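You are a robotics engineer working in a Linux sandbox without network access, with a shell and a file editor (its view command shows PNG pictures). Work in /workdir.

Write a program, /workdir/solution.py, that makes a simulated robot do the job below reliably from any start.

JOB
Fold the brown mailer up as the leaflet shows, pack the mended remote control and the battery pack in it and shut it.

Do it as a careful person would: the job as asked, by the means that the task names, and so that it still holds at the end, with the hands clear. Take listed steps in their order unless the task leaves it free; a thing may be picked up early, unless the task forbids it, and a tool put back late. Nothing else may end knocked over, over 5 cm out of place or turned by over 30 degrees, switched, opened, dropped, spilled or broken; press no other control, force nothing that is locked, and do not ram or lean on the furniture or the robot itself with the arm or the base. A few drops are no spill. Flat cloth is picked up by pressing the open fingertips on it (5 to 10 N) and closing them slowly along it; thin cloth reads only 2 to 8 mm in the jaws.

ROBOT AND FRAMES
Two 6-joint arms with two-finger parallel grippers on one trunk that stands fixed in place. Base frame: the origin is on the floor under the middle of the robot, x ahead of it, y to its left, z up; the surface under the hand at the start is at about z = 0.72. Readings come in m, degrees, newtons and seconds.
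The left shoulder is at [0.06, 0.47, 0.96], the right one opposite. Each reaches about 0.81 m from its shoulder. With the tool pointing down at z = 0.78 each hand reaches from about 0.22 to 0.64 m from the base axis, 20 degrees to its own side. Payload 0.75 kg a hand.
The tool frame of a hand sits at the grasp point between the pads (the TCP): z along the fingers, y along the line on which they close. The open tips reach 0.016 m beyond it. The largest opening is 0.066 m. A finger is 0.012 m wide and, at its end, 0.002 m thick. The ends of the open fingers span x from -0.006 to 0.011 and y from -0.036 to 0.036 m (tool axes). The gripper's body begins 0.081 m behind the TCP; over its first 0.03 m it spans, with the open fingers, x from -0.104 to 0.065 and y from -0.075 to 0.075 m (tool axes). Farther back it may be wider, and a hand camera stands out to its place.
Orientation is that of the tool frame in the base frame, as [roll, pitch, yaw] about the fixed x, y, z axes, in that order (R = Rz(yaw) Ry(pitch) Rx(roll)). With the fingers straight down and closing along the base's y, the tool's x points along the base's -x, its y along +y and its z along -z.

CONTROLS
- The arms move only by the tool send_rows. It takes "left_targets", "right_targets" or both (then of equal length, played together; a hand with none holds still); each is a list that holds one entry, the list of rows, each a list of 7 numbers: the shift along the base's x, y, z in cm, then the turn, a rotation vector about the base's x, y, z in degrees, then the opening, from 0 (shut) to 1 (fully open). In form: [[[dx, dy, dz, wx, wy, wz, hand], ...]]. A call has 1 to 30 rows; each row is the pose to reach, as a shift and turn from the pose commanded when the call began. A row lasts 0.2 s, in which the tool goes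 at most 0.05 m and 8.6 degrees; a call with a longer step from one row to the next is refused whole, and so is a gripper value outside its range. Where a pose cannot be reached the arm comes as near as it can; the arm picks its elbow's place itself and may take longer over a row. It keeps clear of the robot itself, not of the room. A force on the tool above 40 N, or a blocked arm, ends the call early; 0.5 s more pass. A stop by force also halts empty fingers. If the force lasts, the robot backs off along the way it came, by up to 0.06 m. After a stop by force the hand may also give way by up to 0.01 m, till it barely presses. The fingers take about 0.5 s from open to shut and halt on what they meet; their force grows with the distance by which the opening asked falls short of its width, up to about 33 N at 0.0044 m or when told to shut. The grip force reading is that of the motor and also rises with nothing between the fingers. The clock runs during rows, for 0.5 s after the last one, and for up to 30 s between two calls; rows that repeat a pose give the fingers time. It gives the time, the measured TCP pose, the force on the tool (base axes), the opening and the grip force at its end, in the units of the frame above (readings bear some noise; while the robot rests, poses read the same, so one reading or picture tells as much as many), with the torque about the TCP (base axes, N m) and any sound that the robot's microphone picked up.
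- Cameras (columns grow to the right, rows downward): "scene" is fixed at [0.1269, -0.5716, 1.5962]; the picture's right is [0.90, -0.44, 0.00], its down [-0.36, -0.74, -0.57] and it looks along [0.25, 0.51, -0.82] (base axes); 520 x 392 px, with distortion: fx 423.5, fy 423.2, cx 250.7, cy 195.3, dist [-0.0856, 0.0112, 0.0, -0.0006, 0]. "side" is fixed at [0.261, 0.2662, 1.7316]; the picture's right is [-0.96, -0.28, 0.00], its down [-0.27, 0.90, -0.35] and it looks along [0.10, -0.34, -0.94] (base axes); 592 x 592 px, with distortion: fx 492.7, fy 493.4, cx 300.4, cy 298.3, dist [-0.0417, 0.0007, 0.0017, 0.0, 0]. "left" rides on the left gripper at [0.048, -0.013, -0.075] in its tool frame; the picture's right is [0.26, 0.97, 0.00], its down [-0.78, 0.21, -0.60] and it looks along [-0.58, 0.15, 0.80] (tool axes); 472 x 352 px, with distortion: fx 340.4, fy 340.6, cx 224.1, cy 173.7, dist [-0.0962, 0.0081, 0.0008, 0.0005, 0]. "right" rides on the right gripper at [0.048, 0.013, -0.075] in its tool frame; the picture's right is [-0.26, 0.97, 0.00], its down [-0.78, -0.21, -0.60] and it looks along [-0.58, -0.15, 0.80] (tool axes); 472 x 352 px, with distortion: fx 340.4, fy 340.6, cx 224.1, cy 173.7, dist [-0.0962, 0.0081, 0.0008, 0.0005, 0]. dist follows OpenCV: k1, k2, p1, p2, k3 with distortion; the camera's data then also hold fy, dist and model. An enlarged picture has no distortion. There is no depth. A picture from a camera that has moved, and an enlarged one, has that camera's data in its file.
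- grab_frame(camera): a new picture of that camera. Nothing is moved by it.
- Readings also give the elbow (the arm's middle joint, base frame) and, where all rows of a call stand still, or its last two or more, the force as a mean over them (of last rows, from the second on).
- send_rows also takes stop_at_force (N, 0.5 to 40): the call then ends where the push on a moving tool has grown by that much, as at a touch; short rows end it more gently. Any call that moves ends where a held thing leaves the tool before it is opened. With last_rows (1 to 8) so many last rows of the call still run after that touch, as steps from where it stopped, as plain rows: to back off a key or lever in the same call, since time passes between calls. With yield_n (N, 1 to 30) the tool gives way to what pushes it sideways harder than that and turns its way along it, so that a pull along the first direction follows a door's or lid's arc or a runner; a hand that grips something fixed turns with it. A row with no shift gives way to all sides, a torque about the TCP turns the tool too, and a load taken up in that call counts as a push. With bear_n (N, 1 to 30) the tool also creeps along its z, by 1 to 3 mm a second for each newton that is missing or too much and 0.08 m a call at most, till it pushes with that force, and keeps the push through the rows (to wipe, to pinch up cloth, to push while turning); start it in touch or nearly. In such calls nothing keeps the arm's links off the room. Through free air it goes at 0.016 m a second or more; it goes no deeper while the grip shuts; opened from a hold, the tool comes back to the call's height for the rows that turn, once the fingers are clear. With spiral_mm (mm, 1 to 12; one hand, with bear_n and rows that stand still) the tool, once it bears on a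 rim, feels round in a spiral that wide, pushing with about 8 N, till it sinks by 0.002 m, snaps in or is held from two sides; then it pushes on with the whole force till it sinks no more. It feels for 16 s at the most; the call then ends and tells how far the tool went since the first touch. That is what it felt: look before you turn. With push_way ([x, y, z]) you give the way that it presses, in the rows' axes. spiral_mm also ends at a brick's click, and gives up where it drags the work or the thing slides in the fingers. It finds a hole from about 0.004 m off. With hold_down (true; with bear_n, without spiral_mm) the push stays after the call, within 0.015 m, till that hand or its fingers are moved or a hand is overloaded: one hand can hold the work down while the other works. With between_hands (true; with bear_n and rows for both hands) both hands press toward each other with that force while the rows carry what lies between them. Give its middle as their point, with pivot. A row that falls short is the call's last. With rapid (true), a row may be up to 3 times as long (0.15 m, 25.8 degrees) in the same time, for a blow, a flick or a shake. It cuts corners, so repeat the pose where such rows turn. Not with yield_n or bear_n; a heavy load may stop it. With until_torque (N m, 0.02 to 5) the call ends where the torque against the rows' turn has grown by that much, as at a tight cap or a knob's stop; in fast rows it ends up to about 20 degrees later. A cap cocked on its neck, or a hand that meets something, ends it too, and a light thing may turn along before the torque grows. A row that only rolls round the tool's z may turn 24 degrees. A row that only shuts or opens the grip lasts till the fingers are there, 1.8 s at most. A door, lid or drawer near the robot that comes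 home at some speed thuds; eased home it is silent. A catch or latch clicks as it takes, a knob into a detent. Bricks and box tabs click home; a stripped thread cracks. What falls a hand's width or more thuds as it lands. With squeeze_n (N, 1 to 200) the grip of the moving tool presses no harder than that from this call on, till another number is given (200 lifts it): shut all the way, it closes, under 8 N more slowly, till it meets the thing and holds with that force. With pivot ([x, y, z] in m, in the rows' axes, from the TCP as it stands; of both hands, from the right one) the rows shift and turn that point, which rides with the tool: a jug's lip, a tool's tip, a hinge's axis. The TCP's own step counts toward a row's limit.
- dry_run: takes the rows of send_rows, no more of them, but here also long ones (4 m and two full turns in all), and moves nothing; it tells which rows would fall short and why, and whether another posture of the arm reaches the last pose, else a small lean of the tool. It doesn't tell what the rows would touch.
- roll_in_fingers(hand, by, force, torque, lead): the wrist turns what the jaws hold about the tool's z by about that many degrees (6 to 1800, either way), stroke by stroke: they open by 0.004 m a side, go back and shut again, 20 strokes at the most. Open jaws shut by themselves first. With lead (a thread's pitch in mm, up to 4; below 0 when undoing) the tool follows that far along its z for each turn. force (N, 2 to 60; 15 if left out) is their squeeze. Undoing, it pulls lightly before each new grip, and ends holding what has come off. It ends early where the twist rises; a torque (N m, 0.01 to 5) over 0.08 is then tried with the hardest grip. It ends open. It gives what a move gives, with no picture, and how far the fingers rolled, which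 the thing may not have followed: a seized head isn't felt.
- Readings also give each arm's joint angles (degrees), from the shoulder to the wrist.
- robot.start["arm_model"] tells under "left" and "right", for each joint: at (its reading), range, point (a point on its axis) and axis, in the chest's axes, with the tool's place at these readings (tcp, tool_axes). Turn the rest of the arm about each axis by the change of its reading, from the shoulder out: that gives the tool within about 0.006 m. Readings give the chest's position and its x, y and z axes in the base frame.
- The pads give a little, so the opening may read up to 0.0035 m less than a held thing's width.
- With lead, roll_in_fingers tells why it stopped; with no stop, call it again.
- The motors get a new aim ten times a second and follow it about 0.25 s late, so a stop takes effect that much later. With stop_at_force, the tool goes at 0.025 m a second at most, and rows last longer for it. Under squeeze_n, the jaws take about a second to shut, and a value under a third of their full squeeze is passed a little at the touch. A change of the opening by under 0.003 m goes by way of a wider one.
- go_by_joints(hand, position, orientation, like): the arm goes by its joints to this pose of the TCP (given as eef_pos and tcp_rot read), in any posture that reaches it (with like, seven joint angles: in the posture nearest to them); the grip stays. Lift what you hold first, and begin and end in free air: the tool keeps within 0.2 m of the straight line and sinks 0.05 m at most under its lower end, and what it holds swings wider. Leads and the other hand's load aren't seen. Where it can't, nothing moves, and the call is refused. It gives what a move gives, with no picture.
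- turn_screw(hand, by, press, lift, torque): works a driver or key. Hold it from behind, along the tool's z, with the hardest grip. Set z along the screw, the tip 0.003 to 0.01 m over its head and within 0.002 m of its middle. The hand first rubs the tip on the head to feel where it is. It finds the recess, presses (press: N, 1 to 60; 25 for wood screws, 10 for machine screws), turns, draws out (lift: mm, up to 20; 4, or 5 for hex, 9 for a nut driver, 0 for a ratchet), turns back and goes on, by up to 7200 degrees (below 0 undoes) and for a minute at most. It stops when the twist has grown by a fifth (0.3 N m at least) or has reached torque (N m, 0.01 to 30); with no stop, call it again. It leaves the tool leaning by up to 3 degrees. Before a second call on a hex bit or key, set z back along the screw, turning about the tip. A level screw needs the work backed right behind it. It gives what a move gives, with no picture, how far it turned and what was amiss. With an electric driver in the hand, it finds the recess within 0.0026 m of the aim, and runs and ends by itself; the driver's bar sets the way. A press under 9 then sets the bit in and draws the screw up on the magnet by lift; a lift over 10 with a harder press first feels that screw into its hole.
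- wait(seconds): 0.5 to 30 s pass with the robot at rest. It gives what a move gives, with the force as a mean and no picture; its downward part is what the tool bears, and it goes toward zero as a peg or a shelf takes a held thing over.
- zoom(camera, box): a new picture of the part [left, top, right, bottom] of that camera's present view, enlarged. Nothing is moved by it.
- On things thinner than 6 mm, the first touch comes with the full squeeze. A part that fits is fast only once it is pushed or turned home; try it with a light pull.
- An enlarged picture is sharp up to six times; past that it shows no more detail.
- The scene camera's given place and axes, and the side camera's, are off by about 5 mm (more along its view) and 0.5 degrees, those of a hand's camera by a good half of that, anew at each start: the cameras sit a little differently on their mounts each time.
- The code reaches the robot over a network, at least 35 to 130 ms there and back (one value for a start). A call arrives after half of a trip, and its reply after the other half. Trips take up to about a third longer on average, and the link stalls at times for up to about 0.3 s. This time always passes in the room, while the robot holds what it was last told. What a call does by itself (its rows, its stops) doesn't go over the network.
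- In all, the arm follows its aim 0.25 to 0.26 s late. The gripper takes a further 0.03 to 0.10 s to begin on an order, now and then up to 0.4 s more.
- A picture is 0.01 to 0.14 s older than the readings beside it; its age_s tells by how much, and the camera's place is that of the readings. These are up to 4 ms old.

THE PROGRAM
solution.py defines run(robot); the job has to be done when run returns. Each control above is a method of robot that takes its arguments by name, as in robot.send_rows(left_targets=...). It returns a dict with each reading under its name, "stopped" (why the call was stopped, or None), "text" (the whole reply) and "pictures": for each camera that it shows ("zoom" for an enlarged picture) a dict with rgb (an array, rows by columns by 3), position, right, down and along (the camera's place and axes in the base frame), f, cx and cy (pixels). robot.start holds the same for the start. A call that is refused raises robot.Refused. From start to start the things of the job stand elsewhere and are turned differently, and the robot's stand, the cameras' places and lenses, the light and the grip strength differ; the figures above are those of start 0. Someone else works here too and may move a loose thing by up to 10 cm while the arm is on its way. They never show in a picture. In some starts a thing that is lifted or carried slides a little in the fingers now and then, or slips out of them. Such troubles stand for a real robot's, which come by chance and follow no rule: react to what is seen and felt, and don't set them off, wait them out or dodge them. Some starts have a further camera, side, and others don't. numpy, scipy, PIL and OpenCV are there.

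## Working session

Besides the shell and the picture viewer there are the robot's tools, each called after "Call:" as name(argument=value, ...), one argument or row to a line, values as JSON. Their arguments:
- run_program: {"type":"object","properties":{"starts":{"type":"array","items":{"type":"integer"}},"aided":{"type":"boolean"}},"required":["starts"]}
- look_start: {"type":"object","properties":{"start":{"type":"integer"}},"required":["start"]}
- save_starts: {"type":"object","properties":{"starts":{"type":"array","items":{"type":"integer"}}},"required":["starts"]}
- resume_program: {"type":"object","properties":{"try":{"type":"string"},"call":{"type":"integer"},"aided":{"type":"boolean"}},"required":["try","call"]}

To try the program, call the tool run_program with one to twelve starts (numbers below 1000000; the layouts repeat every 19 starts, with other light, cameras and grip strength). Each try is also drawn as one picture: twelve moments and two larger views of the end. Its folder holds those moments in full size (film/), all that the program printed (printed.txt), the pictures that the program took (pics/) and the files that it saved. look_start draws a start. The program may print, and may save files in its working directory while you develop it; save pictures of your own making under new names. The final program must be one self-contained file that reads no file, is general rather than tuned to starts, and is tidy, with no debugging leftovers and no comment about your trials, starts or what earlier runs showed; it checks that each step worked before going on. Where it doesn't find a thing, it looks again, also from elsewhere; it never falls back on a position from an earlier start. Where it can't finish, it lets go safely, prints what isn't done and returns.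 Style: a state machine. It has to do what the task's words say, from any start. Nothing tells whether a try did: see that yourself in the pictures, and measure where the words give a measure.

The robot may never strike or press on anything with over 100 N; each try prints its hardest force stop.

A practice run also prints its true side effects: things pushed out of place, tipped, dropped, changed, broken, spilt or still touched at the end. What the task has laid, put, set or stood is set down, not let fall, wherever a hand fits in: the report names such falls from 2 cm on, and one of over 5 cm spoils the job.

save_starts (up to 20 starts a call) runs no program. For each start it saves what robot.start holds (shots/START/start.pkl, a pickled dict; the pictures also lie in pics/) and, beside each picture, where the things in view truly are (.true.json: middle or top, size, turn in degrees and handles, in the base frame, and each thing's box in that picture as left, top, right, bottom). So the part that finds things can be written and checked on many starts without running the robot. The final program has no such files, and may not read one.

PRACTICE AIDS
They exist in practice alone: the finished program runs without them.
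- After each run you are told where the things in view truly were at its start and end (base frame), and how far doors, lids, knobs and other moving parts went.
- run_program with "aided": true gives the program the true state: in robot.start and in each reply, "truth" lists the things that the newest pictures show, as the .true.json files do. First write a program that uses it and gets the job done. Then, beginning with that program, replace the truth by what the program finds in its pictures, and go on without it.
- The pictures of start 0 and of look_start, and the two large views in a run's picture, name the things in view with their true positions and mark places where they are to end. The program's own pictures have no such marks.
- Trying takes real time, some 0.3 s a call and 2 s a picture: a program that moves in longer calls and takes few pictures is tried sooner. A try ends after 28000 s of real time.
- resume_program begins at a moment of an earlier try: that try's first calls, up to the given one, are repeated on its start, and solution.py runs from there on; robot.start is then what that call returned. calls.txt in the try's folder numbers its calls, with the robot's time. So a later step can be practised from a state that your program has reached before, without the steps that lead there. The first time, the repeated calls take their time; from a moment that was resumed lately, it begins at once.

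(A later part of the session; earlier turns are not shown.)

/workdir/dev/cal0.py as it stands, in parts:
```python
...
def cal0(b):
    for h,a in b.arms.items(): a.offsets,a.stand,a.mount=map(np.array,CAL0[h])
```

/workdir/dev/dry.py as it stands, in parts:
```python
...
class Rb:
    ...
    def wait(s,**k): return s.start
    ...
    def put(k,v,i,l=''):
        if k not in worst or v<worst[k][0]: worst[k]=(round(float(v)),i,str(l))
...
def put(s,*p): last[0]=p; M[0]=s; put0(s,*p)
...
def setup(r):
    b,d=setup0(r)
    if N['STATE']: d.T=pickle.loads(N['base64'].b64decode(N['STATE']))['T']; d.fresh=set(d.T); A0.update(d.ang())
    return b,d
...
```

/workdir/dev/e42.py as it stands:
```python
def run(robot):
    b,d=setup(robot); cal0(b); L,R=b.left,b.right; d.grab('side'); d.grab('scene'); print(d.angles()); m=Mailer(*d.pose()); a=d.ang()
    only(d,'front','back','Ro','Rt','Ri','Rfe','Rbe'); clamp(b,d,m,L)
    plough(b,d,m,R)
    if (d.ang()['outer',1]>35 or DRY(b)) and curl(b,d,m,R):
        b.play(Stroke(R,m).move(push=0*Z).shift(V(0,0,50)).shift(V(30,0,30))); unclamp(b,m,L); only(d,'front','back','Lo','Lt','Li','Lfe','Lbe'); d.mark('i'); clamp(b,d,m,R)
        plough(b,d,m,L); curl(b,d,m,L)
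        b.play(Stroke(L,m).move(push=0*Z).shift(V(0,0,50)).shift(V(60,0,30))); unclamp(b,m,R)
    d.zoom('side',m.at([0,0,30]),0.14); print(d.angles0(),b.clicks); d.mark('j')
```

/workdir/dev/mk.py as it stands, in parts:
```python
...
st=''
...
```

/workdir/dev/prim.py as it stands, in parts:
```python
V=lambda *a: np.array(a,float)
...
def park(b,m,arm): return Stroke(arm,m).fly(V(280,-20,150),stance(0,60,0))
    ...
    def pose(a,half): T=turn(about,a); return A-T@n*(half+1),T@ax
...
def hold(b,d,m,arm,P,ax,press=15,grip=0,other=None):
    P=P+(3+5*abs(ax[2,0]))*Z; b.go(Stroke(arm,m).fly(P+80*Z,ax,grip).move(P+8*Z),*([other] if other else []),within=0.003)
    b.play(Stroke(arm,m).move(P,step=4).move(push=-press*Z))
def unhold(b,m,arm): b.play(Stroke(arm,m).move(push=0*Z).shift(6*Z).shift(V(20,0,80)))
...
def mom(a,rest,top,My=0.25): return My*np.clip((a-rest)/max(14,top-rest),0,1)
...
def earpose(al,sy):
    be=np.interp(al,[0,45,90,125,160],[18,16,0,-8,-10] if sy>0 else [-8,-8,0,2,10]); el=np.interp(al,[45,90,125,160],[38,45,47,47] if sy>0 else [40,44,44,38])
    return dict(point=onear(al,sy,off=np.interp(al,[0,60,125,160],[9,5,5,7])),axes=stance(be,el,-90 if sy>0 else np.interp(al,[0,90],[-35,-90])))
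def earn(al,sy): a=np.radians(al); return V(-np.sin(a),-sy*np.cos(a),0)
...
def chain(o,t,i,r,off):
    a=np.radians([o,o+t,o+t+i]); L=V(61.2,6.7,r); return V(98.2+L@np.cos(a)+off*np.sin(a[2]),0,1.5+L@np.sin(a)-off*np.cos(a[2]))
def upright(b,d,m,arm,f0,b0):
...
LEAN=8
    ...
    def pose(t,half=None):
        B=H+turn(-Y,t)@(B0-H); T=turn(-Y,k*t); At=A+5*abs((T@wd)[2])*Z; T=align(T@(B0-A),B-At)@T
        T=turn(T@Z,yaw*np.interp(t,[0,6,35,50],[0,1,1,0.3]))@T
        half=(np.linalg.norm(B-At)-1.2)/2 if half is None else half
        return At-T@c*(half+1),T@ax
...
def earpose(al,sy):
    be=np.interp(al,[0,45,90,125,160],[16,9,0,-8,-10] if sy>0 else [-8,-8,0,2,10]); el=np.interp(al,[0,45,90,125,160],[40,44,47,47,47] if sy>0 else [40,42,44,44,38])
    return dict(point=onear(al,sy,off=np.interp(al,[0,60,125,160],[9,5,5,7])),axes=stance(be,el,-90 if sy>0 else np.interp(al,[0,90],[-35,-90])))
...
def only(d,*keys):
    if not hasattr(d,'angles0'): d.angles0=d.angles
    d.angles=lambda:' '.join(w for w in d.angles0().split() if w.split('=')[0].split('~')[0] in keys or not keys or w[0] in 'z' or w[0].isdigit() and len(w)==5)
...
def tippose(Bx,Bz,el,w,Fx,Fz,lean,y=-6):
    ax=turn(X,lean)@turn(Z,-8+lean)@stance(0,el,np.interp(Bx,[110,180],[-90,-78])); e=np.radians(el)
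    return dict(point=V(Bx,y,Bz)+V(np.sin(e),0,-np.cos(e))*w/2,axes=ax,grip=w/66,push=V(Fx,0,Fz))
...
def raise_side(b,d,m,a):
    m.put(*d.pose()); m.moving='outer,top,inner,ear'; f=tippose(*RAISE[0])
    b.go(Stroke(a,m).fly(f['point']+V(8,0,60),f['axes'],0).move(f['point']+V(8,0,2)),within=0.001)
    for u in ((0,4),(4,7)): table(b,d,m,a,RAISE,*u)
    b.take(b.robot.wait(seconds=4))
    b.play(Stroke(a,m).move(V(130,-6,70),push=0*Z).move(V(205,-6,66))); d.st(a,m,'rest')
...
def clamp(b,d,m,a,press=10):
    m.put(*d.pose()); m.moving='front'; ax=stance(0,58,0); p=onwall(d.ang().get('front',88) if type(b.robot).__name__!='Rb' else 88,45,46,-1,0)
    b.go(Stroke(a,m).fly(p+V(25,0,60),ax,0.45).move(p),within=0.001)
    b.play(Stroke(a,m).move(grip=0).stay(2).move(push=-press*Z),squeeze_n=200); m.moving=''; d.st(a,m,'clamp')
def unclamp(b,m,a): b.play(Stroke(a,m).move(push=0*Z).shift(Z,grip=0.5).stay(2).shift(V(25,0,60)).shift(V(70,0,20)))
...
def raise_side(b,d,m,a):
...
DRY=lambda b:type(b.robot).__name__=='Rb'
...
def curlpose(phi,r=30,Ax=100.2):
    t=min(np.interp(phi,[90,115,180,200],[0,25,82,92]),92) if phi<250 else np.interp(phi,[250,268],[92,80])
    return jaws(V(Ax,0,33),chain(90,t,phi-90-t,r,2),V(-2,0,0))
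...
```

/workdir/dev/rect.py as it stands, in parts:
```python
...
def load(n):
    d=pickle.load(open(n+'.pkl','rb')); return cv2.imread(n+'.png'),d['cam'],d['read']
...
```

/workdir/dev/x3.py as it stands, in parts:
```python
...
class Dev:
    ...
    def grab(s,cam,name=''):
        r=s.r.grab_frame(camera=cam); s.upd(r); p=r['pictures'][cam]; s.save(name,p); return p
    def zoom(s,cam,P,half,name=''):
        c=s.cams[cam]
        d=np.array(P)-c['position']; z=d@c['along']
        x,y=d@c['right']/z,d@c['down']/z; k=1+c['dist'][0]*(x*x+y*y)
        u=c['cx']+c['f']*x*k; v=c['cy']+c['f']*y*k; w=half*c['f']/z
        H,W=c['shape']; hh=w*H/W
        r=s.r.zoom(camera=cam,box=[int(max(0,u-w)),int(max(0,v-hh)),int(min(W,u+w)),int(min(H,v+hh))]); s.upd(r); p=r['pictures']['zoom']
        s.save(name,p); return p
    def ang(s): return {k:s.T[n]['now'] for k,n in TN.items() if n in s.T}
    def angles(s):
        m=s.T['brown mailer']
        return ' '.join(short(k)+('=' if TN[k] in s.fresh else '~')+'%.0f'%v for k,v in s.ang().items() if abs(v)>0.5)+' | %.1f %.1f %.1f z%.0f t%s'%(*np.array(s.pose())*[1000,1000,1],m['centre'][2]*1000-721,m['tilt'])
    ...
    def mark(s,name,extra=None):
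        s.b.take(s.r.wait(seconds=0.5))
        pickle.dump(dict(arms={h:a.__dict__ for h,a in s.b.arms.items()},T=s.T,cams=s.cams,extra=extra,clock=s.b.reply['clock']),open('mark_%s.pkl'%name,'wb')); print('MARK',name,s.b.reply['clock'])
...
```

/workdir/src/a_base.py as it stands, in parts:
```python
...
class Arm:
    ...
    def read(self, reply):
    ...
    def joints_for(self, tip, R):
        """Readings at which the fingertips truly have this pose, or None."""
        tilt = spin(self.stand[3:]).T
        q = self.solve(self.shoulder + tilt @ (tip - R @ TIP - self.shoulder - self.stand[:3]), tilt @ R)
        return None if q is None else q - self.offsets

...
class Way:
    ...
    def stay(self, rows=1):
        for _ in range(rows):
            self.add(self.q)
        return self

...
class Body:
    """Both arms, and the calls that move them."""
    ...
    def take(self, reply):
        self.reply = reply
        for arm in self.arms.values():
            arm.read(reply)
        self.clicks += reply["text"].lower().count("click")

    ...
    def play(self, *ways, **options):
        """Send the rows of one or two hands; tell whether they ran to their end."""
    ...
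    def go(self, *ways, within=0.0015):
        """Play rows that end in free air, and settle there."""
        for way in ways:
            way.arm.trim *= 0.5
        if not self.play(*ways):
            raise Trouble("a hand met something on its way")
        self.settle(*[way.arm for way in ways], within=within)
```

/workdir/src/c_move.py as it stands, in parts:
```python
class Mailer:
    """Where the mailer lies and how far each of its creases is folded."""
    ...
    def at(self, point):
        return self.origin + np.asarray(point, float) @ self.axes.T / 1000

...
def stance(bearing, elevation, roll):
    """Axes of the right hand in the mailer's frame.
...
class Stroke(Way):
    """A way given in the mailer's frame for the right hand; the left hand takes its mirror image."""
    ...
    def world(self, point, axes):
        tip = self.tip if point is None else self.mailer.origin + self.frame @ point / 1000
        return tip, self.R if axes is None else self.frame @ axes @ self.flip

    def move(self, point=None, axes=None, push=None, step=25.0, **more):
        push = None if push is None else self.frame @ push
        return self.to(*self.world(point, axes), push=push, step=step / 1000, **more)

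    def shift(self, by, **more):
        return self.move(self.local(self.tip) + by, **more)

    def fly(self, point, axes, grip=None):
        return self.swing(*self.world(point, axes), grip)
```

```bash
cd /workdir && cat dev/mk.py dev/dry.py dev/cal0.py; cat > /tmp/t1.py <<'E'
import pickle
src=''.join(open(f).read() for f in ('src/a_base.py','src/b_model.py','src/c_move.py','dev/cal0.py','dev/prim.py'))
exec(src)
np.set_printoptions(precision=0,suppress=True,linewidth=170)
class Rb: start=pickle.load(open('shots/0/start.pkl','rb'))
b=Body(Rb()); cal0(b); m=Mailer(0.368,0,-90)
for a in (b.right,b.left):
  for phi in range(116,271,14):
    f=curlpose(phi); w=Stroke(a,m); q=a.joints_for(*w.world(f['point'],f['axes'])); print(phi,np.degrees(q),f['point'],f['grip']*66)
E
python3 /tmp/t1.py
```

```text
import sys,glob,base64,pickle,re
# mk.py exp.py [run mark]
src=''.join(open(f).read() for f in sorted(glob.glob('/workdir/src/[a-y]_*.py')))
st=''
if len(sys.argv)>2:
    D=glob.glob('/workdir/runs/%03d_*'%int(sys.argv[2]))[0]; raw=open(D+'/mark_%s.pkl'%sys.argv[3],'rb').read(); st=base64.b64encode(raw).decode()
    t=pickle.loads(raw)['clock']; print(D.split('/')[-1],'clock',t,[l.strip()[:50] for l in open(D+'/calls.txt') if ' wait' in l and any(abs(float(x)-t)<0.7 for x in re.findall(r'\d+\.\d+',l)[:2])])
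f=open("/workdir/solution.py","w"); f.write(src+'\nSTATE=%r\n'%st+open('/workdir/dev/x3.py').read()+open('/workdir/dev/cal0.py').read()+open('/workdir/dev/prim.py').read()+open(sys.argv[1]).read()); f.close()
import os; os.system('python3 /workdir/dev/dry.py')
# local dry run of solution.py: perfect arms, checks reach, slab, table, hand-hand
import sys,pickle,numpy as np,traceback
G={}; exec(open('/workdir/dev/geo.py').read(),G); handpts=G['handpts']
from scipy.spatial import cKDTree
N={}; exec(compile(open('/workdir/solution.py').read(),'solution.py','exec'),N)
class Rb:
    start=pickle.load(open('/workdir/shots/0/start.pkl','rb')); Refused=Exception
    def wait(s,**k): return s.start
def cloud(a,q,g):
    tip,R=a.pose(q); P,L=handpts(66*g,-a.side); return tip+P@R.T/1000,L
rows=[0]
def play(s,*ways,**o):
    n=max(len(w.rows) for w in ways); rows[0]+=n+3; worst={}
    def put(k,v,i,l=''):
        if k not in worst or v<worst[k][0]: worst[k]=(round(float(v)),i,str(l))
    for w in ways: w.stay(n-len(w.rows))
    FR=N['panel_frames'](dict(A0,**{}) | M[0].angles)
    for i in range(n):
        for w in ways: a=w.arm; a.q=a.goal=w.rows[i][0]; a.grip=w.rows[i][1]; a.push=w.rows[i][2]; a.opening=0.066*a.grip
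        C={h:cloud(a,a.q,a.grip) for h,a in s.arms.items()}
        for w in ways:
            a=w.arm; P,L=C[a.name]; h=a.name[0]; q=a.q
            put(h+'room',np.degrees(min((q-N['JOINT_LOW']).min(),(N['JOINT_HIGH']-q).min(),abs(q[4]))),i,np.degrees(q).round())
            m=(L!='tip')&(L!='fing'); z=(P[m,2]-0.72)*1000; put(h+'table',z.min(),i,L[m][z.argmin()])
            k=np.maximum(P[:,0]-0.185,P[:,2]-0.84)*1000; put(h+'slab',k.min(),i,L[k.argmin()])
            for pn,(Rp,t) in FR.items():
                if abs(Rp[2,2]-1)<1e-4: continue
                p=((P-M[0].origin)@M[0].axes*1000-t)@Rp; mm=(np.abs(p[:,2]-1.5)<9)&(L!='tip')
                if any(z in str(pn) for z in getattr(M[0],'moving','').split(',') if z): continue
                if mm.any():
                    sd=G['polyd'](p[mm,:2],N['PANELS'][pn][3]); dd=np.hypot(np.maximum(sd,0),p[mm,2]-1.5)-1.5; put(h+':'+N['short'](pn),dd.min()+4,i,L[mm][dd.argmin()])
        D=cKDTree(C['left'][0]).query(C['right'][0][::2])[0]*1000; put('hands',D.min()-4,i,C['right'][1][::2][D.argmin()])
    bad={k:v for k,v in worst.items() if v[0]<8}
    if bad: print('line',[f.lineno for f in traceback.extract_stack() if f.filename=='solution.py'],'of',n,bad)
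    return True
N['Body'].play=play; N['Body'].steer=lambda *a:None; N['Body'].take=lambda s,r:None; N['Body'].settle=lambda s,*a,**k:None
D=N['Dev']
for f in ('grab','zoom','st','mark'): setattr(D,f,lambda *a,**k:None)
D.angles=lambda s:''
last=[None]; put0=N['Mailer'].put; pose0=D.pose
M=[None]; A0={}
def put(s,*p): last[0]=p; M[0]=s; put0(s,*p)
N['Mailer'].put=put; D.pose=lambda s: last[0] or pose0(s)
setup0=N['setup']
def setup(r):
    b,d=setup0(r)
    if N['STATE']: d.T=pickle.loads(N['base64'].b64decode(N['STATE']))['T']; d.fresh=set(d.T); A0.update(d.ang())
    return b,d
N['setup']=setup; N['print']=lambda *a,**k:None; N['tipzoom']=lambda *a,**k:None
try: N['run'](Rb()); print('dry ok, about %.0f s'%(rows[0]*0.2))
except Exception as e: print('DRY FAIL',repr(e),[(f.lineno,f.line[:110]) for f in traceback.extract_tb(e.__traceback__) if f.filename=='solution.py'][:2])
CAL0={'right': [[-0.00499, 0.00428, 0.00296, 0.00844, -0.01452, -0.00649], [-0.0027, 5e-05, 0.00134, 0.00377, -0.00235, -0.00055], [0.00165, 0.00043, 0.00041, -0.00617, -0.00014, -0.0004]], 'left': [[-0.02201, 0.0028, -0.00053, 0.07062, -0.01118, -0.09817], [-0.00062, -0.00262, 0.00064, 0.0058, -0.00218, -0.00245], [0.00237, 0.00062, -0.00347, -0.00318, 0.0014, -0.00251]]}
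def cal0(b):
    for h,a in b.arms.items(): a.offsets,a.stand,a.mount=map(np.array,CAL0[h])
116 [ 29.  46. 116. 114.  69. 106.] [92. -6. 65.] 65.61975982030148
130 [ 31.  42. 117. 111.  59. 111.] [88. -6. 63.] 63.871786396191766
144 [ 33.  39. 116. 106.  50. 118.] [85. -6. 60.] 61.220659674083336
158 [ 36.  36. 115. 100.  41. 127.] [83. -6. 56.] 57.70618962139111
172 [ 39.  34. 113.  91.  33. 136.] [81. -6. 52.] 53.38169808336198
186 [ 42.  33. 111.  75.  25. 152.] [81. -6. 48.] 48.45771769292019
200 [ 46.  32. 109.  51.  21. 178.] [81. -6. 44.] 43.08289232456764
214 [  48.   33.  106.   25.   22. -156.] [83. -6. 40.] 37.53608270680123
228 [  50.   34.  102.    8.   28. -138.] [85. -6. 37.] 31.430157690371857
242 [  52.   36.   97.   -2.   36. -127.] [88. -6. 35.] 24.85648069919407
256 [  53.   37.   94.   -6.   41. -123.] [91. -6. 34.] 17.941966489929733
270 [  53.   37.   95.   -6.   40. -123.] [95. -6. 33.] 10.63332637923023
116 [ -28.   46.  117. -118.   69. -100.] [92. -6. 65.] 65.61975982030148
130 [ -30.   42.  118. -116.   60. -105.] [88. -6. 63.] 63.871786396191766
144 [ -32.   38.  117. -111.   51. -112.] [85. -6. 60.] 61.220659674083336
158 [ -34.   35.  116. -105.   42. -120.] [83. -6. 56.] 57.70618962139111
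172 [ -37.   33.  114.  -96.   33. -130.] [81. -6. 52.] 53.38169808336198
186 [ -41.   32.  112.  -81.   25. -145.] [81. -6. 48.] 48.45771769292019
200 [ -44.   31.  110.  -57.   21. -170.] [81. -6. 44.] 43.08289232456764
214 [-47.  32. 107. -31.  22. 163.] [83. -6. 40.] 37.53608270680123
228 [-49.  33. 103. -14.  28. 145.] [85. -6. 37.] 31.430157690371857
242 [-51.  35.  98.  -3.  35. 134.] [88. -6. 35.] 24.85648069919407
256 [-52.  36.  95.   1.  41. 129.] [91. -6. 34.] 17.941966489929733
270 [-51.  36.  96.   1.  40. 130.] [95. -6. 33.] 10.63332637923023
```

```bash
cd /workdir && cat >> dev/prim.py <<'E'
CURL=np.array([(62,30,2,200,-0.5,0),(75,33,2,200,-1.2,-0.3),(85,42,3,200,-1.8,-1),(88,58,5,200,-1.8,-2),(90,75,8,200,-1.2,-3),(90,90,10,115,-1,-3),(90,92,28,102,-2,-2),(90,92,45,100.2,-2,-2),(90,92,66,100.2,-2,-2),(90,80,97,100,-2,-1),(90,86,94,99.7,-2,-2)],float)
def curlpose(u,r=33):
    o,t,i,Ax,Fx,Fz=[np.interp(u,np.arange(len(CURL)),c) for c in CURL.T]; phi=o+t+i; B=chain(o,t,i,r,np.interp(phi,[100,180,270],[3.5,2.5,1.5])); el=np.interp(phi,[215,262],[72,90])
    return tippose(B[0],B[2],el,min(66,(Ax-B[0])/np.sin(np.radians(el))),Fx,Fz,np.interp(B[0],[90,130],[LEAN,4]))
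def curl(b,d,m,a):
    m.put(*d.pose()); f=curlpose(0); p=f['point']
    b.go(Stroke(a,m).shift(V(15,0,40)).fly(p+V(40,0,0),f['axes'],1),within=0.001)
    for lo,hi in ((0,3),(3,5),(5,7),(7,10)):
        w=Stroke(a,m)
        for u in np.linspace(lo,hi,(hi-lo)*4+1): w.move(**curlpose(u),step=14)
        b.play(w); d.st(a,m,hi)
        if hi==7: b.take(b.robot.wait(seconds=3))
    b.play(Stroke(a,m).move(grip=0).stay(4),squeeze_n=10); d.st(a,m,'sq')
    for F in (10,22): b.play(Stroke(a,m).shift(-1*Z,push=-F*Z).stay(3)); d.st(a,m,F)
    b.play(Stroke(a,m).shift(-4*X+2*Z,grip=0.33,push=0*Z).stay(2),squeeze_n=200); d.st(a,m,'open')
    b.play(Stroke(a,m).shift(-6*X,grip=0.7).stay(2)); d.st(a,m,'wide'); A=d.ang(); s=-a.side
    return DRY(b) or A['inner',s]+A['top',s]>170
E
python3 dev/mk.py dev/e42.py 063 g; python3 -c "
import pickle;s=pickle.load(open('shots/0/start.pkl','rb'));print([j['range'] for j in s['arm_model']['right']['joints']] if 'joints' in s['arm_model']['right'] else s['arm_model']['right'])"
```

```text
line [929, 866] of 10 {'l:front': (3, 0, 'fing')}
line [930, 881, 333] of 10 {'lroom': (2, 9, '[ -13.   39.  131. -107.   50.  173.]')}
line [930, 885] of 6 {'lroom': (3, 1, '[ -15.   39.  130. -109.   49.  172.]')}
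line [930, 885] of 6 {'lroom': (5, 0, '[ -22.   39.  127. -114.   47.  170.]')}
line [930, 917] of 9 {'l:Lw': (7, 3, 'cam')}
line [931, 866] of 10 {'r:front': (3, 0, 'fing')}
dry ok, about 77 s
063_start0 clock 271.2 ['111 271.2 s wait']
{'at': [26.23, -2.48, 0.0, 112.17, -0.02, 71.32, 26.08], 'range': [[-175.0, 175.0], [-104.0, 70.0], [0.0, 0.0], [2.0, 178.0], [-175.0, 175.0], [-105.0, 126.0], [-175.0, 175.0]], 'point': [[0.06, -0.47, -0.048], [0.06, -0.47, 0.0], [0.06, -0.47, 0.0], [0.1017, -0.4494, 0.3023], [0.2706, -0.3662, 0.2349], [0.3551, -0.3246, 0.2012], [0.3534, -0.3254, 0.0965]], 'axis': [[0.0, 0.0, 1.0], [-0.442, 0.897, 0.0], [0.0, 0.0, 0.0], [-0.442, 0.897, 0.0], [0.8446, 0.4162, -0.3369], [-0.4421, 0.897, -0.0003], [-0.0157, -0.0081, -0.9998]], 'slides': [False, False, False, False, False, False, False], 'tcp': [0.352, -0.3262, 0.0015], 'tool_axes': [[-0.9999, -0.002, 0.0149], [-0.0021, 1.0, -0.0081], [-0.0149, -0.0081, -0.9999]]}
```

Call:
resume_program(
  try="063_start0",
  call=111,
  aided=true,
)

```text
start 0: the program ran to its end; ended at 323 s after 26 calls; force stops 1, the hardest at 40 N; side effects: post box front is still touched; post box right inner is still touched; picture: runs/069_start0/film.png
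truly, at the start (base frame, m): brown mailer middle [0.339, 0.045, 0.721], turned -97.0 degrees; mended remote control middle [0.27, -0.321, 0.728], turned -86.0 degrees; brown mailer inside top [0.343, 0.044, 0.723], turned -97.0 degrees; battery pack middle [0.475, -0.362, 0.728], turned -88.0 degrees; brown mailer back wall middle [0.428, 0.034, 0.721], turned to -0.0 degrees (shut 90.0, open 0.0); brown mailer front wall middle [0.25, 0.055, 0.721], turned to 0.0 degrees (shut 90.0, open 0.0); brown mailer left outer wall middle [0.354, 0.173, 0.721], turned to -0.0 degrees (shut 90.0, open 0.0); brown mailer right outer wall middle [0.324, -0.083, 0.721], turned to -0.0 degrees (shut 90.0, open 0.0); brown mailer left back ear middle [0.441, 0.155, 0.721], turned to 0.0 degrees (shut 90.0, open 0.0); brown mailer right back ear middle [0.412, -0.086, 0.721], turned to 0.0 degrees (shut 90.0, open 0.0); brown mailer left front ear middle [0.265, 0.175, 0.721], turned to -0.0 degrees (shut 90.0, open 0.0); brown mailer left wall top middle [0.358, 0.206, 0.721], turned to 0.0 degrees (shut 90.0, open 0.0); brown mailer right front ear middle [0.237, -0.065, 0.721], turned to -0.0 degrees (shut 90.0, open 0.0); brown mailer lid middle [0.515, 0.024, 0.721], turned to -0.0 degrees (shut 90.0, open 0.0); brown mailer right wall top middle [0.32, -0.117, 0.721], turned to 0.0 degrees (shut 90.0, open 0.0); brown mailer right inner wall middle [0.316, -0.15, 0.721], turned to 0.0 degrees (shut 90.0, open 0.0)
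truly, at the end (base frame, m): brown mailer middle [0.377, 0.01, 0.723], turned -88.0 degrees; mended remote control middle [0.27, -0.321, 0.728], turned -86.0 degrees; brown mailer inside top [0.381, 0.01, 0.725], turned -88.0 degrees; battery pack middle [0.475, -0.362, 0.728], turned -88.0 degrees; brown mailer right inner wall middle [0.38, -0.065, 0.768], turned to 94.8 degrees (shut 90.0, open 0.0); brown mailer right outer wall middle [0.381, -0.089, 0.755], turned to 87.3 degrees (shut 90.0, open 0.0); brown mailer right front ear middle [0.348, -0.086, 0.754], turned to 89.3 degrees (shut 90.0, open 0.0); brown mailer right wall top middle [0.381, -0.087, 0.788], turned to 45.5 degrees (shut 90.0, open 0.0); brown mailer right back ear middle [0.419, -0.083, 0.758], turned to 88.9 degrees (shut 90.0, open 0.0); brown mailer front wall middle [0.318, 0.008, 0.753], turned to 89.1 degrees (shut 90.0, open 0.0); brown mailer left front ear middle [0.339, 0.109, 0.751], turned to 79.1 degrees (shut 90.0, open 0.0); brown mailer back wall middle [0.441, 0.013, 0.753], turned to 80.8 degrees (shut 90.0, open 0.0); brown mailer left back ear middle [0.412, 0.114, 0.754], turned to 74.9 degrees (shut 90.0, open 0.0); brown mailer left outer wall middle [0.372, 0.139, 0.722], turned to 1.0 degrees (shut 90.0, open 0.0); brown mailer right lid wing middle [0.46, -0.094, 0.843], turned to -1.1 degrees (shut 90.0, open 0.0); brown mailer left wall top middle [0.37, 0.173, 0.723], turned to 15.4 degrees (shut 90.0, open 0.0)
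truly, parts that move: brown mailer back wall turns from 90 (shut) to 0 (open) degrees: -0 at the start, -0 to 85.6 on the way, 80.8 at the end; brown mailer front wall turns from 90 (shut) to 0 (open) degrees: 0 at the start, 0 to 91.5 on the way, 89.1 at the end; brown mailer left outer wall turns from 90 (shut) to 0 (open) degrees: -0 at the start, -0 to 1.1 on the way, 1 at the end; brown mailer right outer wall turns from 90 (shut) to 0 (open) degrees: -0 at the start, -0 to 90.4 on the way, 87.3 at the end; brown mailer left back ear turns from 90 (shut) to 0 (open) degrees: 0 at the start, 0 to 75.1 on the way, 74.9 at the end; brown mailer right back ear turns from 90 (shut) to 0 (open) degrees: 0 at the start, 0 to 98 on the way, 88.9 at the end; brown mailer left front ear turns from 90 (shut) to 0 (open) degrees: -0 at the start, -0 to 79.3 on the way, 79.1 at the end; brown mailer left wall top turns from 90 (shut) to 0 (open) degrees: 0 at the start, 0 to 15.4 on the way, 15.4 at the end
front~86 back~92 lid~1 flap~1 Rfe=77 Rbe=73 Rw=-1 Rt=11 Ri=-1 Lfe=79 Lbe=75 Lw=1 Lt=15 Li=-1 | 367.5 -3.0 -89.5 z1 t0
clamp l tip [ 44.3 -60.8  47.2] miss [-0.7  1.3 -0.2] F [-0.2 -0.9  9.2] op 2.5 | front=88 back=85 Rfe=77 Rbe=73 Rt~11 Ri=-1 367.1 z1
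stopped: stopped in row 6 (right hand): the force on the tool passed its limit at 40 N (the readings are from after the stop); the commanded pose is now the measured one
plough r tip [220.7   5.7   6.2] miss [-0.2 -1.4 -0.2] F [-1.3  1.5 -0.5] op 0.0 | front=89 back=84 Rfe=77 Rbe=73 Rt=13 Ri=-1 368.1 z1
stopped: stopped in row 9 (right hand): the arm was blocked; the commanded pose is now the measured one
plough r tip [204.3  31.8  11.9] miss [ 0.4 -0.9  0. ] F [0.6 1.3 1.8] op 0.0 | front=90 back=82 Rfe=77 Rbe=73 Rt=17 Ri=2 379.2 z1
plough r tip [97.3  8.7 62.7] miss [-5.2 14.7 21.6] F [3.5 2.6 8.4] op 0.0 | front=90 back=76 Rfe=88 Rbe=84 Ro=73 Rt=32 Ri=3 384.8 z0
rest r tip [174.4  -7.3  44.6] miss [-0.6 -1.3 -0.4] F [-0.8  2.6 -3.4] op 0.0 | front=90 back=76 Rfe=86 Rbe=74 Ro=43 Rt=21 Ri=3 379.0 z1
3 r tip [99.3 -6.1 74.8] miss [ 0.6 -0.1  0.1] F [ 4.7 -2.9  2.6] op 65.9 | front=90 back=75 Rfe=90 Rbe=95 Ro=90 Rt=48 Ri=13 378.6 z1
5 r tip [86.6 -5.2 50.9] miss [-0.2  0.8  0.8] F [ 4.2 -1.7  6.1] op 59.7 | front=90 back=76 Rfe=90 Rbe=98 Ro=90 Rt=59 Ri=44 378.6 z1
7 r tip [82.3 -2.9 40. ] miss [-1.6  3.1  4.2] F [ 4.9 -1.5  4.6] op 33.9 | front=90 back=76 Rfe=90 Rbe=94 Ro=90 Rt=46 Ri=89 379.1 z0
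10 r tip [89.5 -3.5 37.4] miss [-5.3  2.5  7.3] F [-2.2  3.1  7. ] op 19.7 | front=90 back=78 Rfe=90 Rbe=89 Ro=90 Rt=44 Ri=113 379.0 z0
sq r tip [89.2 -3.4 37.8] miss [-5.6  2.6  7.7] F [-1.9  1.5  5.7] op 20.9 | front=90 back=79 Rfe=90 Rbe=89 Ro=89 Rt=45 Ri=111 379.0 z0
10 r tip [91.6 -4.6 36.1] miss [-3.3  1.4  7. ] F [-1.4  2.6 13.1] op 18.3 | front=90 back=80 Rfe=90 Rbe=89 Ro=89 Rt=49 Ri=112 378.1 z1
22 r tip [ 95.9 -13.2  21.9] miss [ 1.1 -7.2 -6.3] F [-4.4  3.  13.3] op 15.6 | front=89 back=80 Rfe=90 Rbe=90 Ro=90 Rt=56 Ri=115 374.7 z1
open r tip [ 92.9 -11.3  24.6] miss [ 2.1 -5.3 -5.5] F [ 5.7 -2.8 -2.3] op 20.4 | front=92 back=81 Rfe=90 Rbe=90 Ro=90 Rt=53 Ri=113 376.9 z5
wide r tip [83.8 -6.9 29.9] miss [-1.1 -0.9 -0.3] F [ 4.1 -3.   1.4] op 46.5 | front=89 back=81 Rfe=89 Rbe=89 Ro=87 Rt=46 Ri=95 377.3 z2
front=89 back=81 lid~1 flap~1 Rfe=89 Rbe=89 Rw=-1 Ro=87 Rt=46 Ri=95 Lfe=79 Lbe=75 Lw~1 Lo=1 Lt=15 Li~-1 | 377.3 10.5 -87.5 z2 t1 0
MARK j 323.3
```

```bash
cd /workdir && sed -n 15,32p src/b_model.py; cat dev/e39.py; cat dev/geo.py | head -40
```

```text
def mailer_panels():
    """Each panel's parent, a point of its crease, its outward direction and its outline when flat."""
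    panels = {
        "base": (None, None, None, mirrored([(SIDE_X, -WALL_Y), (SIDE_X, WALL_Y)])),
        "front": ("base", (0, -WALL_Y), -Y, mirrored(
            [(0.1, -109.5), (5.5, -111), (9.2, -114.5), (10.6, -120), (EAR_X, -120), (EAR_X, -WALL_Y)])),
        "back": ("base", (0, WALL_Y), Y, mirrored([(EAR_X, WALL_Y), (EAR_X, LID_Y)])),
        "lid": ("back", (0, LID_Y), Y, mirrored([(87.5, LID_Y), (87.5, FLAP_Y)])),
        "flap": ("lid", (0, FLAP_Y), Y, mirrored(
            [(82.3, FLAP_Y), (82.3, 267), (80.5, 275), (76, 282), (69, 287), (61, 288.7)]))}
    ear = [(EAR_X, 61.8), (146, 61.8), (149.3, 65.5), (149.3, 102.3), (125, 115.7), (EAR_X, 118.3)]
    wing = [(87.5, 122.5), (95.5, 124), (104, 128), (113, 135), (121.5, 144.5), (130, 156.5), (138.8, 171),
            (138.8, 209.5), (87.5, 227.5)]
    inner = [(INNER_X, -56.3), (RIM_X, -53.3), (RIM_X, -42.5), (227.5, -40), (227.5, -22), (RIM_X, -19.5)]
    inner += [(x, -y) for x, y in inner[::-1]]
    outer = [(SIDE_X, -60.5), (TOP_X, -60.5), (TOP_X, 60.5), (SIDE_X, 60.5)]
    top = [(TOP_X, -56.5), (INNER_X, -56.5), (INNER_X, 56.5), (TOP_X, 56.5)]
    for s in (1, -1):
def run(robot):
    b,d=setup(robot); cal0(b); L,R=b.left,b.right; m=Mailer(*d.pose())
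    only(d,'front','back','Rt','Lt','Ri','Li')
    tries(b,d,m,R,'side',('top',1)); b.play(park(b,m,R)); tries(b,d,m,L,'side',('top',-1)); m.angles.update({('top',1):15,('top',-1):15})
    only(d,'front','back')
    backH(b,d,m,L,R)
    tries(b,d,m,R,'front','front'); d.mark('d')
    front(b,d,m,L,R,max(10,d.ang()['front'])); back2(b,d,m,L,R,np.clip(d.ang()['back'],36,52))
    only(d,'front','back','Rfe','Rbe','Lfe','Lbe','Rt','Lt')
    m.put(*d.pose()); hold(b,d,m,L,V(154,0,0),stance(0,46,0),press=18,grip=1); d.mark('e'); m.put(*d.pose())
    st=d.st; d.st=lambda *a:None
    ear(b,d,m,R,1); ear(b,d,m,R,-1)
    unhold(b,m,L); hold(b,d,m,R,V(154,0,0),stance(0,46,0),press=18,grip=1); m.put(*d.pose())
    ear(b,d,m,L,1); ear(b,d,m,L,-1); m.put(*d.pose())
    upright(b,d,m,L,80,80); unhold(b,m,R); b.play(park(b,m,L),park(b,m,R)); d.grab('side'); print(d.angles0()); d.mark('g'); d.st=st
    only(d,'front','back','Ro','Rt','Ri','Lo','Lt','Li'); m.put(*d.pose()); m.moving='outer,top,inner'; f=sidepose(SIDE3,0)
    b.go(*[Stroke(a,m).fly(f['point']+V(8,0,60),f['axes'],0).move(f['point']+V(8,0,2)) for a in (R,L)],within=0.001)
    for u in range(0,12):
        if not both(b,d,m,(R,L),SIDE3,np.linspace(u,u+1,4)[1:]): break
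    d.grab('side'); print(d.angles0(),b.clicks)
    for sq,F in ((8,8),(15,16)):
        b.play(*[Stroke(a,m).shift(-3*Z,grip=0,push=-F*Z).stay(5) for a in (R,L)],squeeze_n=sq); d.st(R,m,sq)
    b.play(*[Stroke(a,m).shift(Z,grip=0.4,push=0*Z).stay(2) for a in (R,L)],squeeze_n=200); d.st(R,m,'open'); d.grab('side'); d.mark('i')
exec(open('/workdir/src/a_base.py').read()); exec(open('/workdir/src/b_model.py').read())
import pickle
np.set_printoptions(precision=1,suppress=True,linewidth=170)
_S=pickle.load(open('/workdir/shots/0/start.pkl','rb'))
ARM={1:Arm('right',_S),-1:Arm('left',_S)}
def boxpts(x,y,h,st=9):
    xs,ys,hs=[np.linspace(a,b,max(2,int(abs(b-a)/st)+2)) for a,b in (x,y,h)]
    G=np.stack(np.meshgrid(xs,ys,hs,indexing='ij'),-1); m=np.ones(G.shape[:3],bool); m[1:-1,1:-1,1:-1]=False
    return G[m]
_HP={}
def handpts(w,s=1):
    # tool frame, origin tip midpoint, mm ; returns pts, labels
    k=(round(w),s)
    if k in _HP: return _HP[k]
    P=[];L=[]
    for f in (1,-1):
        for h in [0,3,6,10,14,18,23,28,34,40,46,52,59,66,74,82,90]:
            hw=5+0.354*min(h,66); a=w/2+0.096*min(h,66); b=w/2+2+0.466*min(h,80)
            for x in np.linspace(-hw,hw,int(hw/4)+2):
                for y in (a,b): P.append([x,f*y,-h]); L.append('tip' if h<=10 else 'fing')
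            for y in np.linspace(a,b,int((b-a)/6)+2)[1:-1]:
                for x in (-hw,hw): P.append([x,f*y,-h]); L.append('tip' if h<=10 else 'fing')
    for nm,x,y,h in (('rail',(-27,23),(-72,72),(97,122)),('body',(-32,28),(-32,32),(122,235)),('cam',(25,63),(13*s-20,13*s+20),(88,112)),('d405',(-106,-27),(-23,23),(95,140))):
        B=boxpts(x,y,h); B[:,2]*=-1; P+=B.tolist(); L+=[nm]*len(B)
    _HP[k]=np.array(P),np.array(L); return _HP[k]
def polyd(p,poly):
    a=np.array(poly,float); b=np.roll(a,-1,0); e=b-a; d=p[:,None]-a[None]
    t=np.clip((d*e).sum(2)/((e*e).sum(1)+1e-9),0,1); dist=np.linalg.norm(d-t[...,None]*e,axis=2).min(1)
    cr=((a[None,:,1]>p[:,None,1])!=(b[None,:,1]>p[:,None,1]))&(p[:,None,0]<a[None,:,0]+(p[:,None,1]-a[None,:,1])*e[None,:,0]/(e[None,:,1]+1e-12))
    return np.where(cr.sum(1)%2==1,-dist,dist)
def W(pose,p): return np.array([pose[0],pose[1],TABLE])+(np.asarray(p)@turn(Z,pose[2]).T)/1000
POSE=(0.345,0,-90)
def cloud(s,tip,R,w,pose=None):
    pose=pose or POSE; P,L=handpts(w,s); P=P@R.T+tip
    B=turn(Z,pose[2]); arm=ARM[s]; q=arm.joints_for(W(pose,tip),B@R); room=arm.room(W(pose,tip),B@R)
    if q is not None:
        pts=arm.chain(q)[2]; e,wr=[(B.T@(v-W(pose,[0,0,0])))*1000 for v in (pts[2],pts[3])]
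        ax=unit(wr-e); n1=unit(np.cross(ax,Z)); n2=np.cross(ax,n1)
        F=np.array([e+(wr-e)*t+28*(np.cos(a)*n1+np.sin(a)*n2) for t in np.linspace(0.3,1,12) for a in np.arange(6)*1.047])
        P=np.vstack([P,F]); L=np.r_[L,['fore']*len(F)]
```

```bash
cd /workdir
cat >> dev/prim.py <<'E'
def ear(b,d,m,arm,sy,a0=-12,top=142,dwell=7):
    m.moving='back ear' if sy>0 else 'front ear'
    f=earpose(a0-10,sy); b.go(Stroke(arm,m).fly(f['point']+V(50,sy*5,45),f['axes'],0).move(f['point']+V(25,0,4)).move(f['point']),within=0.002)
    w=Stroke(arm,m)
    for al in np.linspace(a0,top,int((top-a0)/10)+2): w.move(**earpose(al,sy),push=mom(al,a0,0,0.09)/0.043*earn(al,sy),degrees=15)
    b.play(w); b.take(b.robot.wait(seconds=dwell)); d.st(arm,m,'top')
    w=Stroke(arm,m)
    for al in np.linspace(top-12,76,6): w.move(**earpose(al,sy),push=mom(al,86,top,0.09)/0.043*earn(al,sy),degrees=15)
    b.play(w.shift(V(30,0,15))); m.angles[m.moving,-arm.side]=86; m.moving=''
E
cat > dev/e43.py <<'E'
def run(robot):
    b,d=setup(robot); cal0(b); L,R=b.left,b.right; d.grab('side'); d.grab('scene'); m=Mailer(*d.pose()); st=d.st
    only(d,'front','back','Rfe','Rbe','Lfe','Lbe'); d.st=lambda a,m,t='':print(t,d.angles())
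    hold(b,d,m,L,V(154,0,0),stance(0,46,0),press=18,grip=1); m.put(*d.pose())
    ear(b,d,m,R,1,68); ear(b,d,m,R,-1,72)
    unhold(b,m,L); hold(b,d,m,R,V(154,0,0),stance(0,46,0),press=18,grip=1); m.put(*d.pose())
    ear(b,d,m,L,1,68); ear(b,d,m,L,-1,72); m.put(*d.pose())
    upright(b,d,m,L,80,80); unhold(b,m,R); b.play(park(b,m,L),park(b,m,R)); d.grab('side'); print(d.angles0()); d.mark('h'); d.st=st
    only(d,'front','back','Ro','Rt','Ri','Rfe','Rbe'); clamp(b,d,m,L)
    raise_side(b,d,m,R)
    if (d.ang()['outer',1]>30 or DRY(b)) and curl(b,d,m,R):
        b.play(Stroke(R,m).move(push=0*Z).shift(V(0,0,50)).shift(V(30,0,30))); unclamp(b,m,L); only(d,'front','back','Lo','Lt','Li','Lfe','Lbe'); d.mark('i'); clamp(b,d,m,R)
        raise_side(b,d,m,L); curl(b,d,m,L)
        b.play(Stroke(L,m).move(push=0*Z).shift(V(0,0,50)).shift(V(60,0,30))); unclamp(b,m,R)
    d.zoom('side',m.at([0,0,30]),0.14); print(d.angles0(),b.clicks); d.mark('j')
E
python3 dev/mk.py dev/e43.py 063 g
```

```text
line [937, 926, 333] of 23 {'r:Rw': (6, 22, 'rail')}
line [937, 929] of 9 {'r:lid': (6, 8, 'fing'), 'r:Rfe': (6, 7, 'fing'), 'r:Rw': (5, 8, 'fing')}
line [937, 932] of 8 {'r:Rfe': (6, 0, 'fing')}
line [937, 929] of 9 {'r:Rbe': (6, 5, 'fing')}
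line [937, 932] of 8 {'r:Rbe': (7, 1, 'fing')}
line [938, 559, 333] of 23 {'r:Ri': (6, 0, 'fing')}
line [939, 926, 333] of 25 {'l:Lw': (4, 24, 'rail')}
line [939, 929] of 9 {'l:lid': (6, 8, 'fing'), 'l:Lfe': (6, 7, 'fing'), 'l:Lw': (5, 8, 'fing')}
line [939, 932] of 8 {'l:Lfe': (5, 0, 'fing')}
line [939, 929] of 9 {'l:Lbe': (6, 5, 'fing')}
line [939, 932] of 8 {'l:Lbe': (7, 1, 'fing')}
line [940, 594, 333] of 31 {'l:flap': (6, 22, 'd405')}
line [940, 603] of 12 {'l:lid': (5, 3, 'fing'), 'l:Lw': (3, 11, 'fing')}
line [944, 866] of 10 {'l:front': (4, 0, 'fing')}
line [946, 866] of 10 {'r:front': (4, 0, 'fing')}
dry ok, about 152 s
063_start0 clock 271.2 ['111 271.2 s wait']
```

Call:
resume_program(
  try="063_start0",
  call=111,
  aided=true,
)

```text
start 0: the program ran to its end; ended at 437 s after 69 calls; force stops 0; side effects: post box front is still touched; post box right side is still touched; post box right inner is still touched; picture: runs/070_start0/film.png
truly, at the start (base frame, m): brown mailer middle [0.339, 0.045, 0.721], turned -97.0 degrees; mended remote control middle [0.27, -0.321, 0.728], turned -86.0 degrees; brown mailer inside top [0.343, 0.044, 0.723], turned -97.0 degrees; battery pack middle [0.475, -0.362, 0.728], turned -88.0 degrees; brown mailer back wall middle [0.428, 0.034, 0.721], turned to -0.0 degrees (shut 90.0, open 0.0); brown mailer front wall middle [0.25, 0.055, 0.721], turned to 0.0 degrees (shut 90.0, open 0.0); brown mailer left outer wall middle [0.354, 0.173, 0.721], turned to -0.0 degrees (shut 90.0, open 0.0); brown mailer right outer wall middle [0.324, -0.083, 0.721], turned to -0.0 degrees (shut 90.0, open 0.0); brown mailer left back ear middle [0.441, 0.155, 0.721], turned to 0.0 degrees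 (shut 90.0, open 0.0); brown mailer right back ear middle [0.412, -0.086, 0.721], turned to 0.0 degrees (shut 90.0, open 0.0); brown mailer left front ear middle [0.265, 0.175, 0.721], turned to -0.0 degrees (shut 90.0, open 0.0); brown mailer left wall top middle [0.358, 0.206, 0.721], turned to 0.0 degrees (shut 90.0, open 0.0); brown mailer right front ear middle [0.237, -0.065, 0.721], turned to -0.0 degrees (shut 90.0, open 0.0); brown mailer lid middle [0.515, 0.024, 0.721], turned to -0.0 degrees (shut 90.0, open 0.0); brown mailer right wall top middle [0.32, -0.117, 0.721], turned to 0.0 degrees (shut 90.0, open 0.0); brown mailer right inner wall middle [0.316, -0.15, 0.721], turned to 0.0 degrees (shut 90.0, open 0.0)
truly, at the end (base frame, m): brown mailer middle [0.362, 0.006, 0.721], turned -86.0 degrees; mended remote control middle [0.27, -0.321, 0.728], turned -86.0 degrees; brown mailer inside top [0.366, 0.007, 0.723], turned -86.0 degrees; battery pack middle [0.475, -0.362, 0.728], turned -88.0 degrees; brown mailer right outer wall middle [0.369, -0.099, 0.751], turned to 77.1 degrees (shut 90.0, open 0.0); brown mailer right front ear middle [0.336, -0.091, 0.751], turned to 88.7 degrees (shut 90.0, open 0.0); brown mailer right wall top middle [0.369, -0.104, 0.784], turned to 44.3 degrees (shut 90.0, open 0.0); brown mailer right inner wall middle [0.368, -0.084, 0.811], turned to 5.3 degrees (shut 90.0, open 0.0); brown mailer right back ear middle [0.405, -0.087, 0.753], turned to 87.2 degrees (shut 90.0, open 0.0); brown mailer front wall middle [0.303, 0.002, 0.752], turned to 89.9 degrees (shut 90.0, open 0.0); brown mailer left front ear middle [0.322, 0.1, 0.751], turned to 86.6 degrees (shut 90.0, open 0.0); brown mailer left back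 ear middle [0.391, 0.106, 0.753], turned to 84.5 degrees (shut 90.0, open 0.0); brown mailer right lid wing middle [0.441, -0.098, 0.84], turned to -1.0 degrees (shut 90.0, open 0.0); brown mailer back wall middle [0.424, 0.011, 0.752], turned to 83.6 degrees (shut 90.0, open 0.0); brown mailer left outer wall middle [0.353, 0.135, 0.722], turned to 0.0 degrees (shut 90.0, open 0.0); brown mailer left wall top middle [0.351, 0.169, 0.722], turned to 15.4 degrees (shut 90.0, open 0.0)
truly, parts that move: brown mailer back wall turns from 90 (shut) to 0 (open) degrees: -0 at the start, -0 to 92.3 on the way, 83.6 at the end; brown mailer front wall turns from 90 (shut) to 0 (open) degrees: 0 at the start, 0 to 92.3 on the way, 89.9 at the end; brown mailer left outer wall turns from 90 (shut) to 0 (open) degrees: -0 at the start, -0.3 to 0.1 on the way, 0 at the end; brown mailer right outer wall turns from 90 (shut) to 0 (open) degrees: -0 at the start, -0.3 to 80.3 on the way, 77.1 at the end; brown mailer left back ear turns from 90 (shut) to 0 (open) degrees: 0 at the start, 0 to 143.1 on the way, 84.5 at the end; brown mailer right back ear turns from 90 (shut) to 0 (open) degrees: 0 at the start, 0 to 146.3 on the way, 87.2 at the end; brown mailer left front ear turns from 90 (shut) to 0 (open) degrees: -0 at the start, -0 to 147.2 on the way, 86.6 at the end; brown mailer left wall top turns from 90 (shut) to 0 (open) degrees: 0 at the start, 0 to 15.4 on the way, 15.4 at the end
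top front=85 back=81 Rfe=77 Rbe=146 Lfe=79 Lbe=75 367.7 z1
top front=82 back=81 Rfe=147 Rbe=87 Lfe=79 Lbe=75 367.4 z1
top front=82 back=81 Rfe=87 Rbe=86 Lfe=79 Lbe=143 367.4 z1
top front=81 back=81 Rfe=87 Rbe=86 Lfe=147 Lbe=85 367.3 z1
front in front=92 back=81 Rfe=87 Rbe=86 Lfe=87 Lbe=85 368.4 z1
front off front=85 back~81 Rfe=87 Rbe=86 Lfe=87 Lbe=85 368.6 z1
back in front~85 back=92 Rfe=87 Rbe=86 Lfe=87 Lbe=85 363.9 z1
back off front~85 back=86 Rfe=87 Rbe=86 Lfe~87 Lbe=85 364.0 z1
front~85 back~86 lid~1 flap~1 Rfe=87 Rbe=86 Rw=-1 Rt=11 Ri=-1 Lfe=87 Lbe=85 Lw=1 Lt=15 Li=-1 | 364.2 -3.0 -88.3 z1 t0
MARK h 384.5
clamp l tip [ 46.4 -64.4  47.5] miss [ 1.4 -1.7  0.1] F [-4.8  2.4  6.5] op 2.4 | front=89 back=85 Rfe=87 Rbe=86 Rt~11 Ri=-1 359.3 z1
raise r tip [166.4  -7.2  53.5] miss [-2.5 -1.2 -1.4] F [ 2.1 -0.5 -2.2] op 0.0 | front=90 back=84 Rfe=87 Rbe=86 Ro=16 Rt=51 Ri=9 360.9 z1
raise r tip [96.  -7.4 85.4] miss [-0.9 -1.4 -2.5] F [ 3.5 -2.   2. ] op 0.0 | front=90 back=84 Rfe=88 Rbe=86 Ro=65 Rt=58 Ri=10 360.9 z0
rest r tip [205.2  -8.9  62.4] miss [ 0.2 -2.9 -3.6] F [-1.2  2.5 -2.1] op 0.0 | front=90 back=84 Rfe=87 Rbe=86 Ro=34 Rt=32 Ri=1 360.9 z1
3 r tip [100.   -5.3  75.3] miss [1.3 0.7 0.6] F [ 5.2 -3.3  3.5] op 66.1 | front=90 back=84 Rfe=87 Rbe=86 Ro=56 Rt=45 Ri=3 360.9 z0
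5 r tip [90.2 -7.5 45.7] miss [ 3.4 -1.5 -4.4] F [ 5.  -3.4  1.3] op 59.1 | front=90 back=84 Rfe=88 Rbe=86 Ro=64 Rt=31 Ri=1 360.8 z0
7 r tip [88.  -3.8 37.2] miss [4.2 2.2 1.4] F [11.  -6.3 10.7] op 34.6 | front=90 back=84 Rfe=89 Rbe=88 Ro=78 Rt=32 Ri=1 361.1 z0
10 r tip [92.7 -2.8 35.3] miss [-2.1  3.2  5.1] F [1.6 1.2 8.6] op 27.8 | front=90 back=84 Rfe=89 Rbe=88 Ro=79 Rt=37 Ri=6 361.8 z1
sq r tip [92.7 -2.9 35.2] miss [-2.1  3.1  5. ] F [1.  2.2 8.5] op 28.1 | front=90 back=84 Rfe=89 Rbe=88 Ro=78 Rt=37 Ri=6 361.8 z1
10 r tip [101.7  -2.5  31.9] miss [6.8 3.5 2.7] F [ 4.9  0.1 17.1] op 28.2 | front=90 back=84 Rfe=88 Rbe=87 Ro=71 Rt=46 Ri=7 361.9 z0
22 r tip [108.7  -3.3  28. ] miss [13.8  2.7 -0.1] F [ 4.7  2.1 23.4] op 29.0 | front=90 back=84 Rfe=88 Rbe=87 Ro=63 Rt=53 Ri=9 361.8 z0
open r tip [91.6 -3.2 35.3] miss [0.7 2.8 5.1] F [ 6.3 -5.  12.5] op 27.3 | front=90 back=84 Rfe=89 Rbe=88 Ro=80 Rt=35 Ri=7 361.9 z1
wide r tip [85.5 -3.9 31.6] miss [0.7 2.1 1.5] F [ 4.7 -3.   6. ] op 46.9 | front=90 back=84 Rfe=89 Rbe=87 Ro=77 Rt=44 Ri=5 361.9 z0
front=90 back=84 lid~1 flap~1 Rfe=89 Rbe=87 Rw=-1 Ro=77 Rt=44 Ri=5 Lfe=87 Lbe=84 Lw~1 Lt=15 Li~-1 | 361.9 6.2 -86.1 z0 t0 0
MARK j 437.1
```

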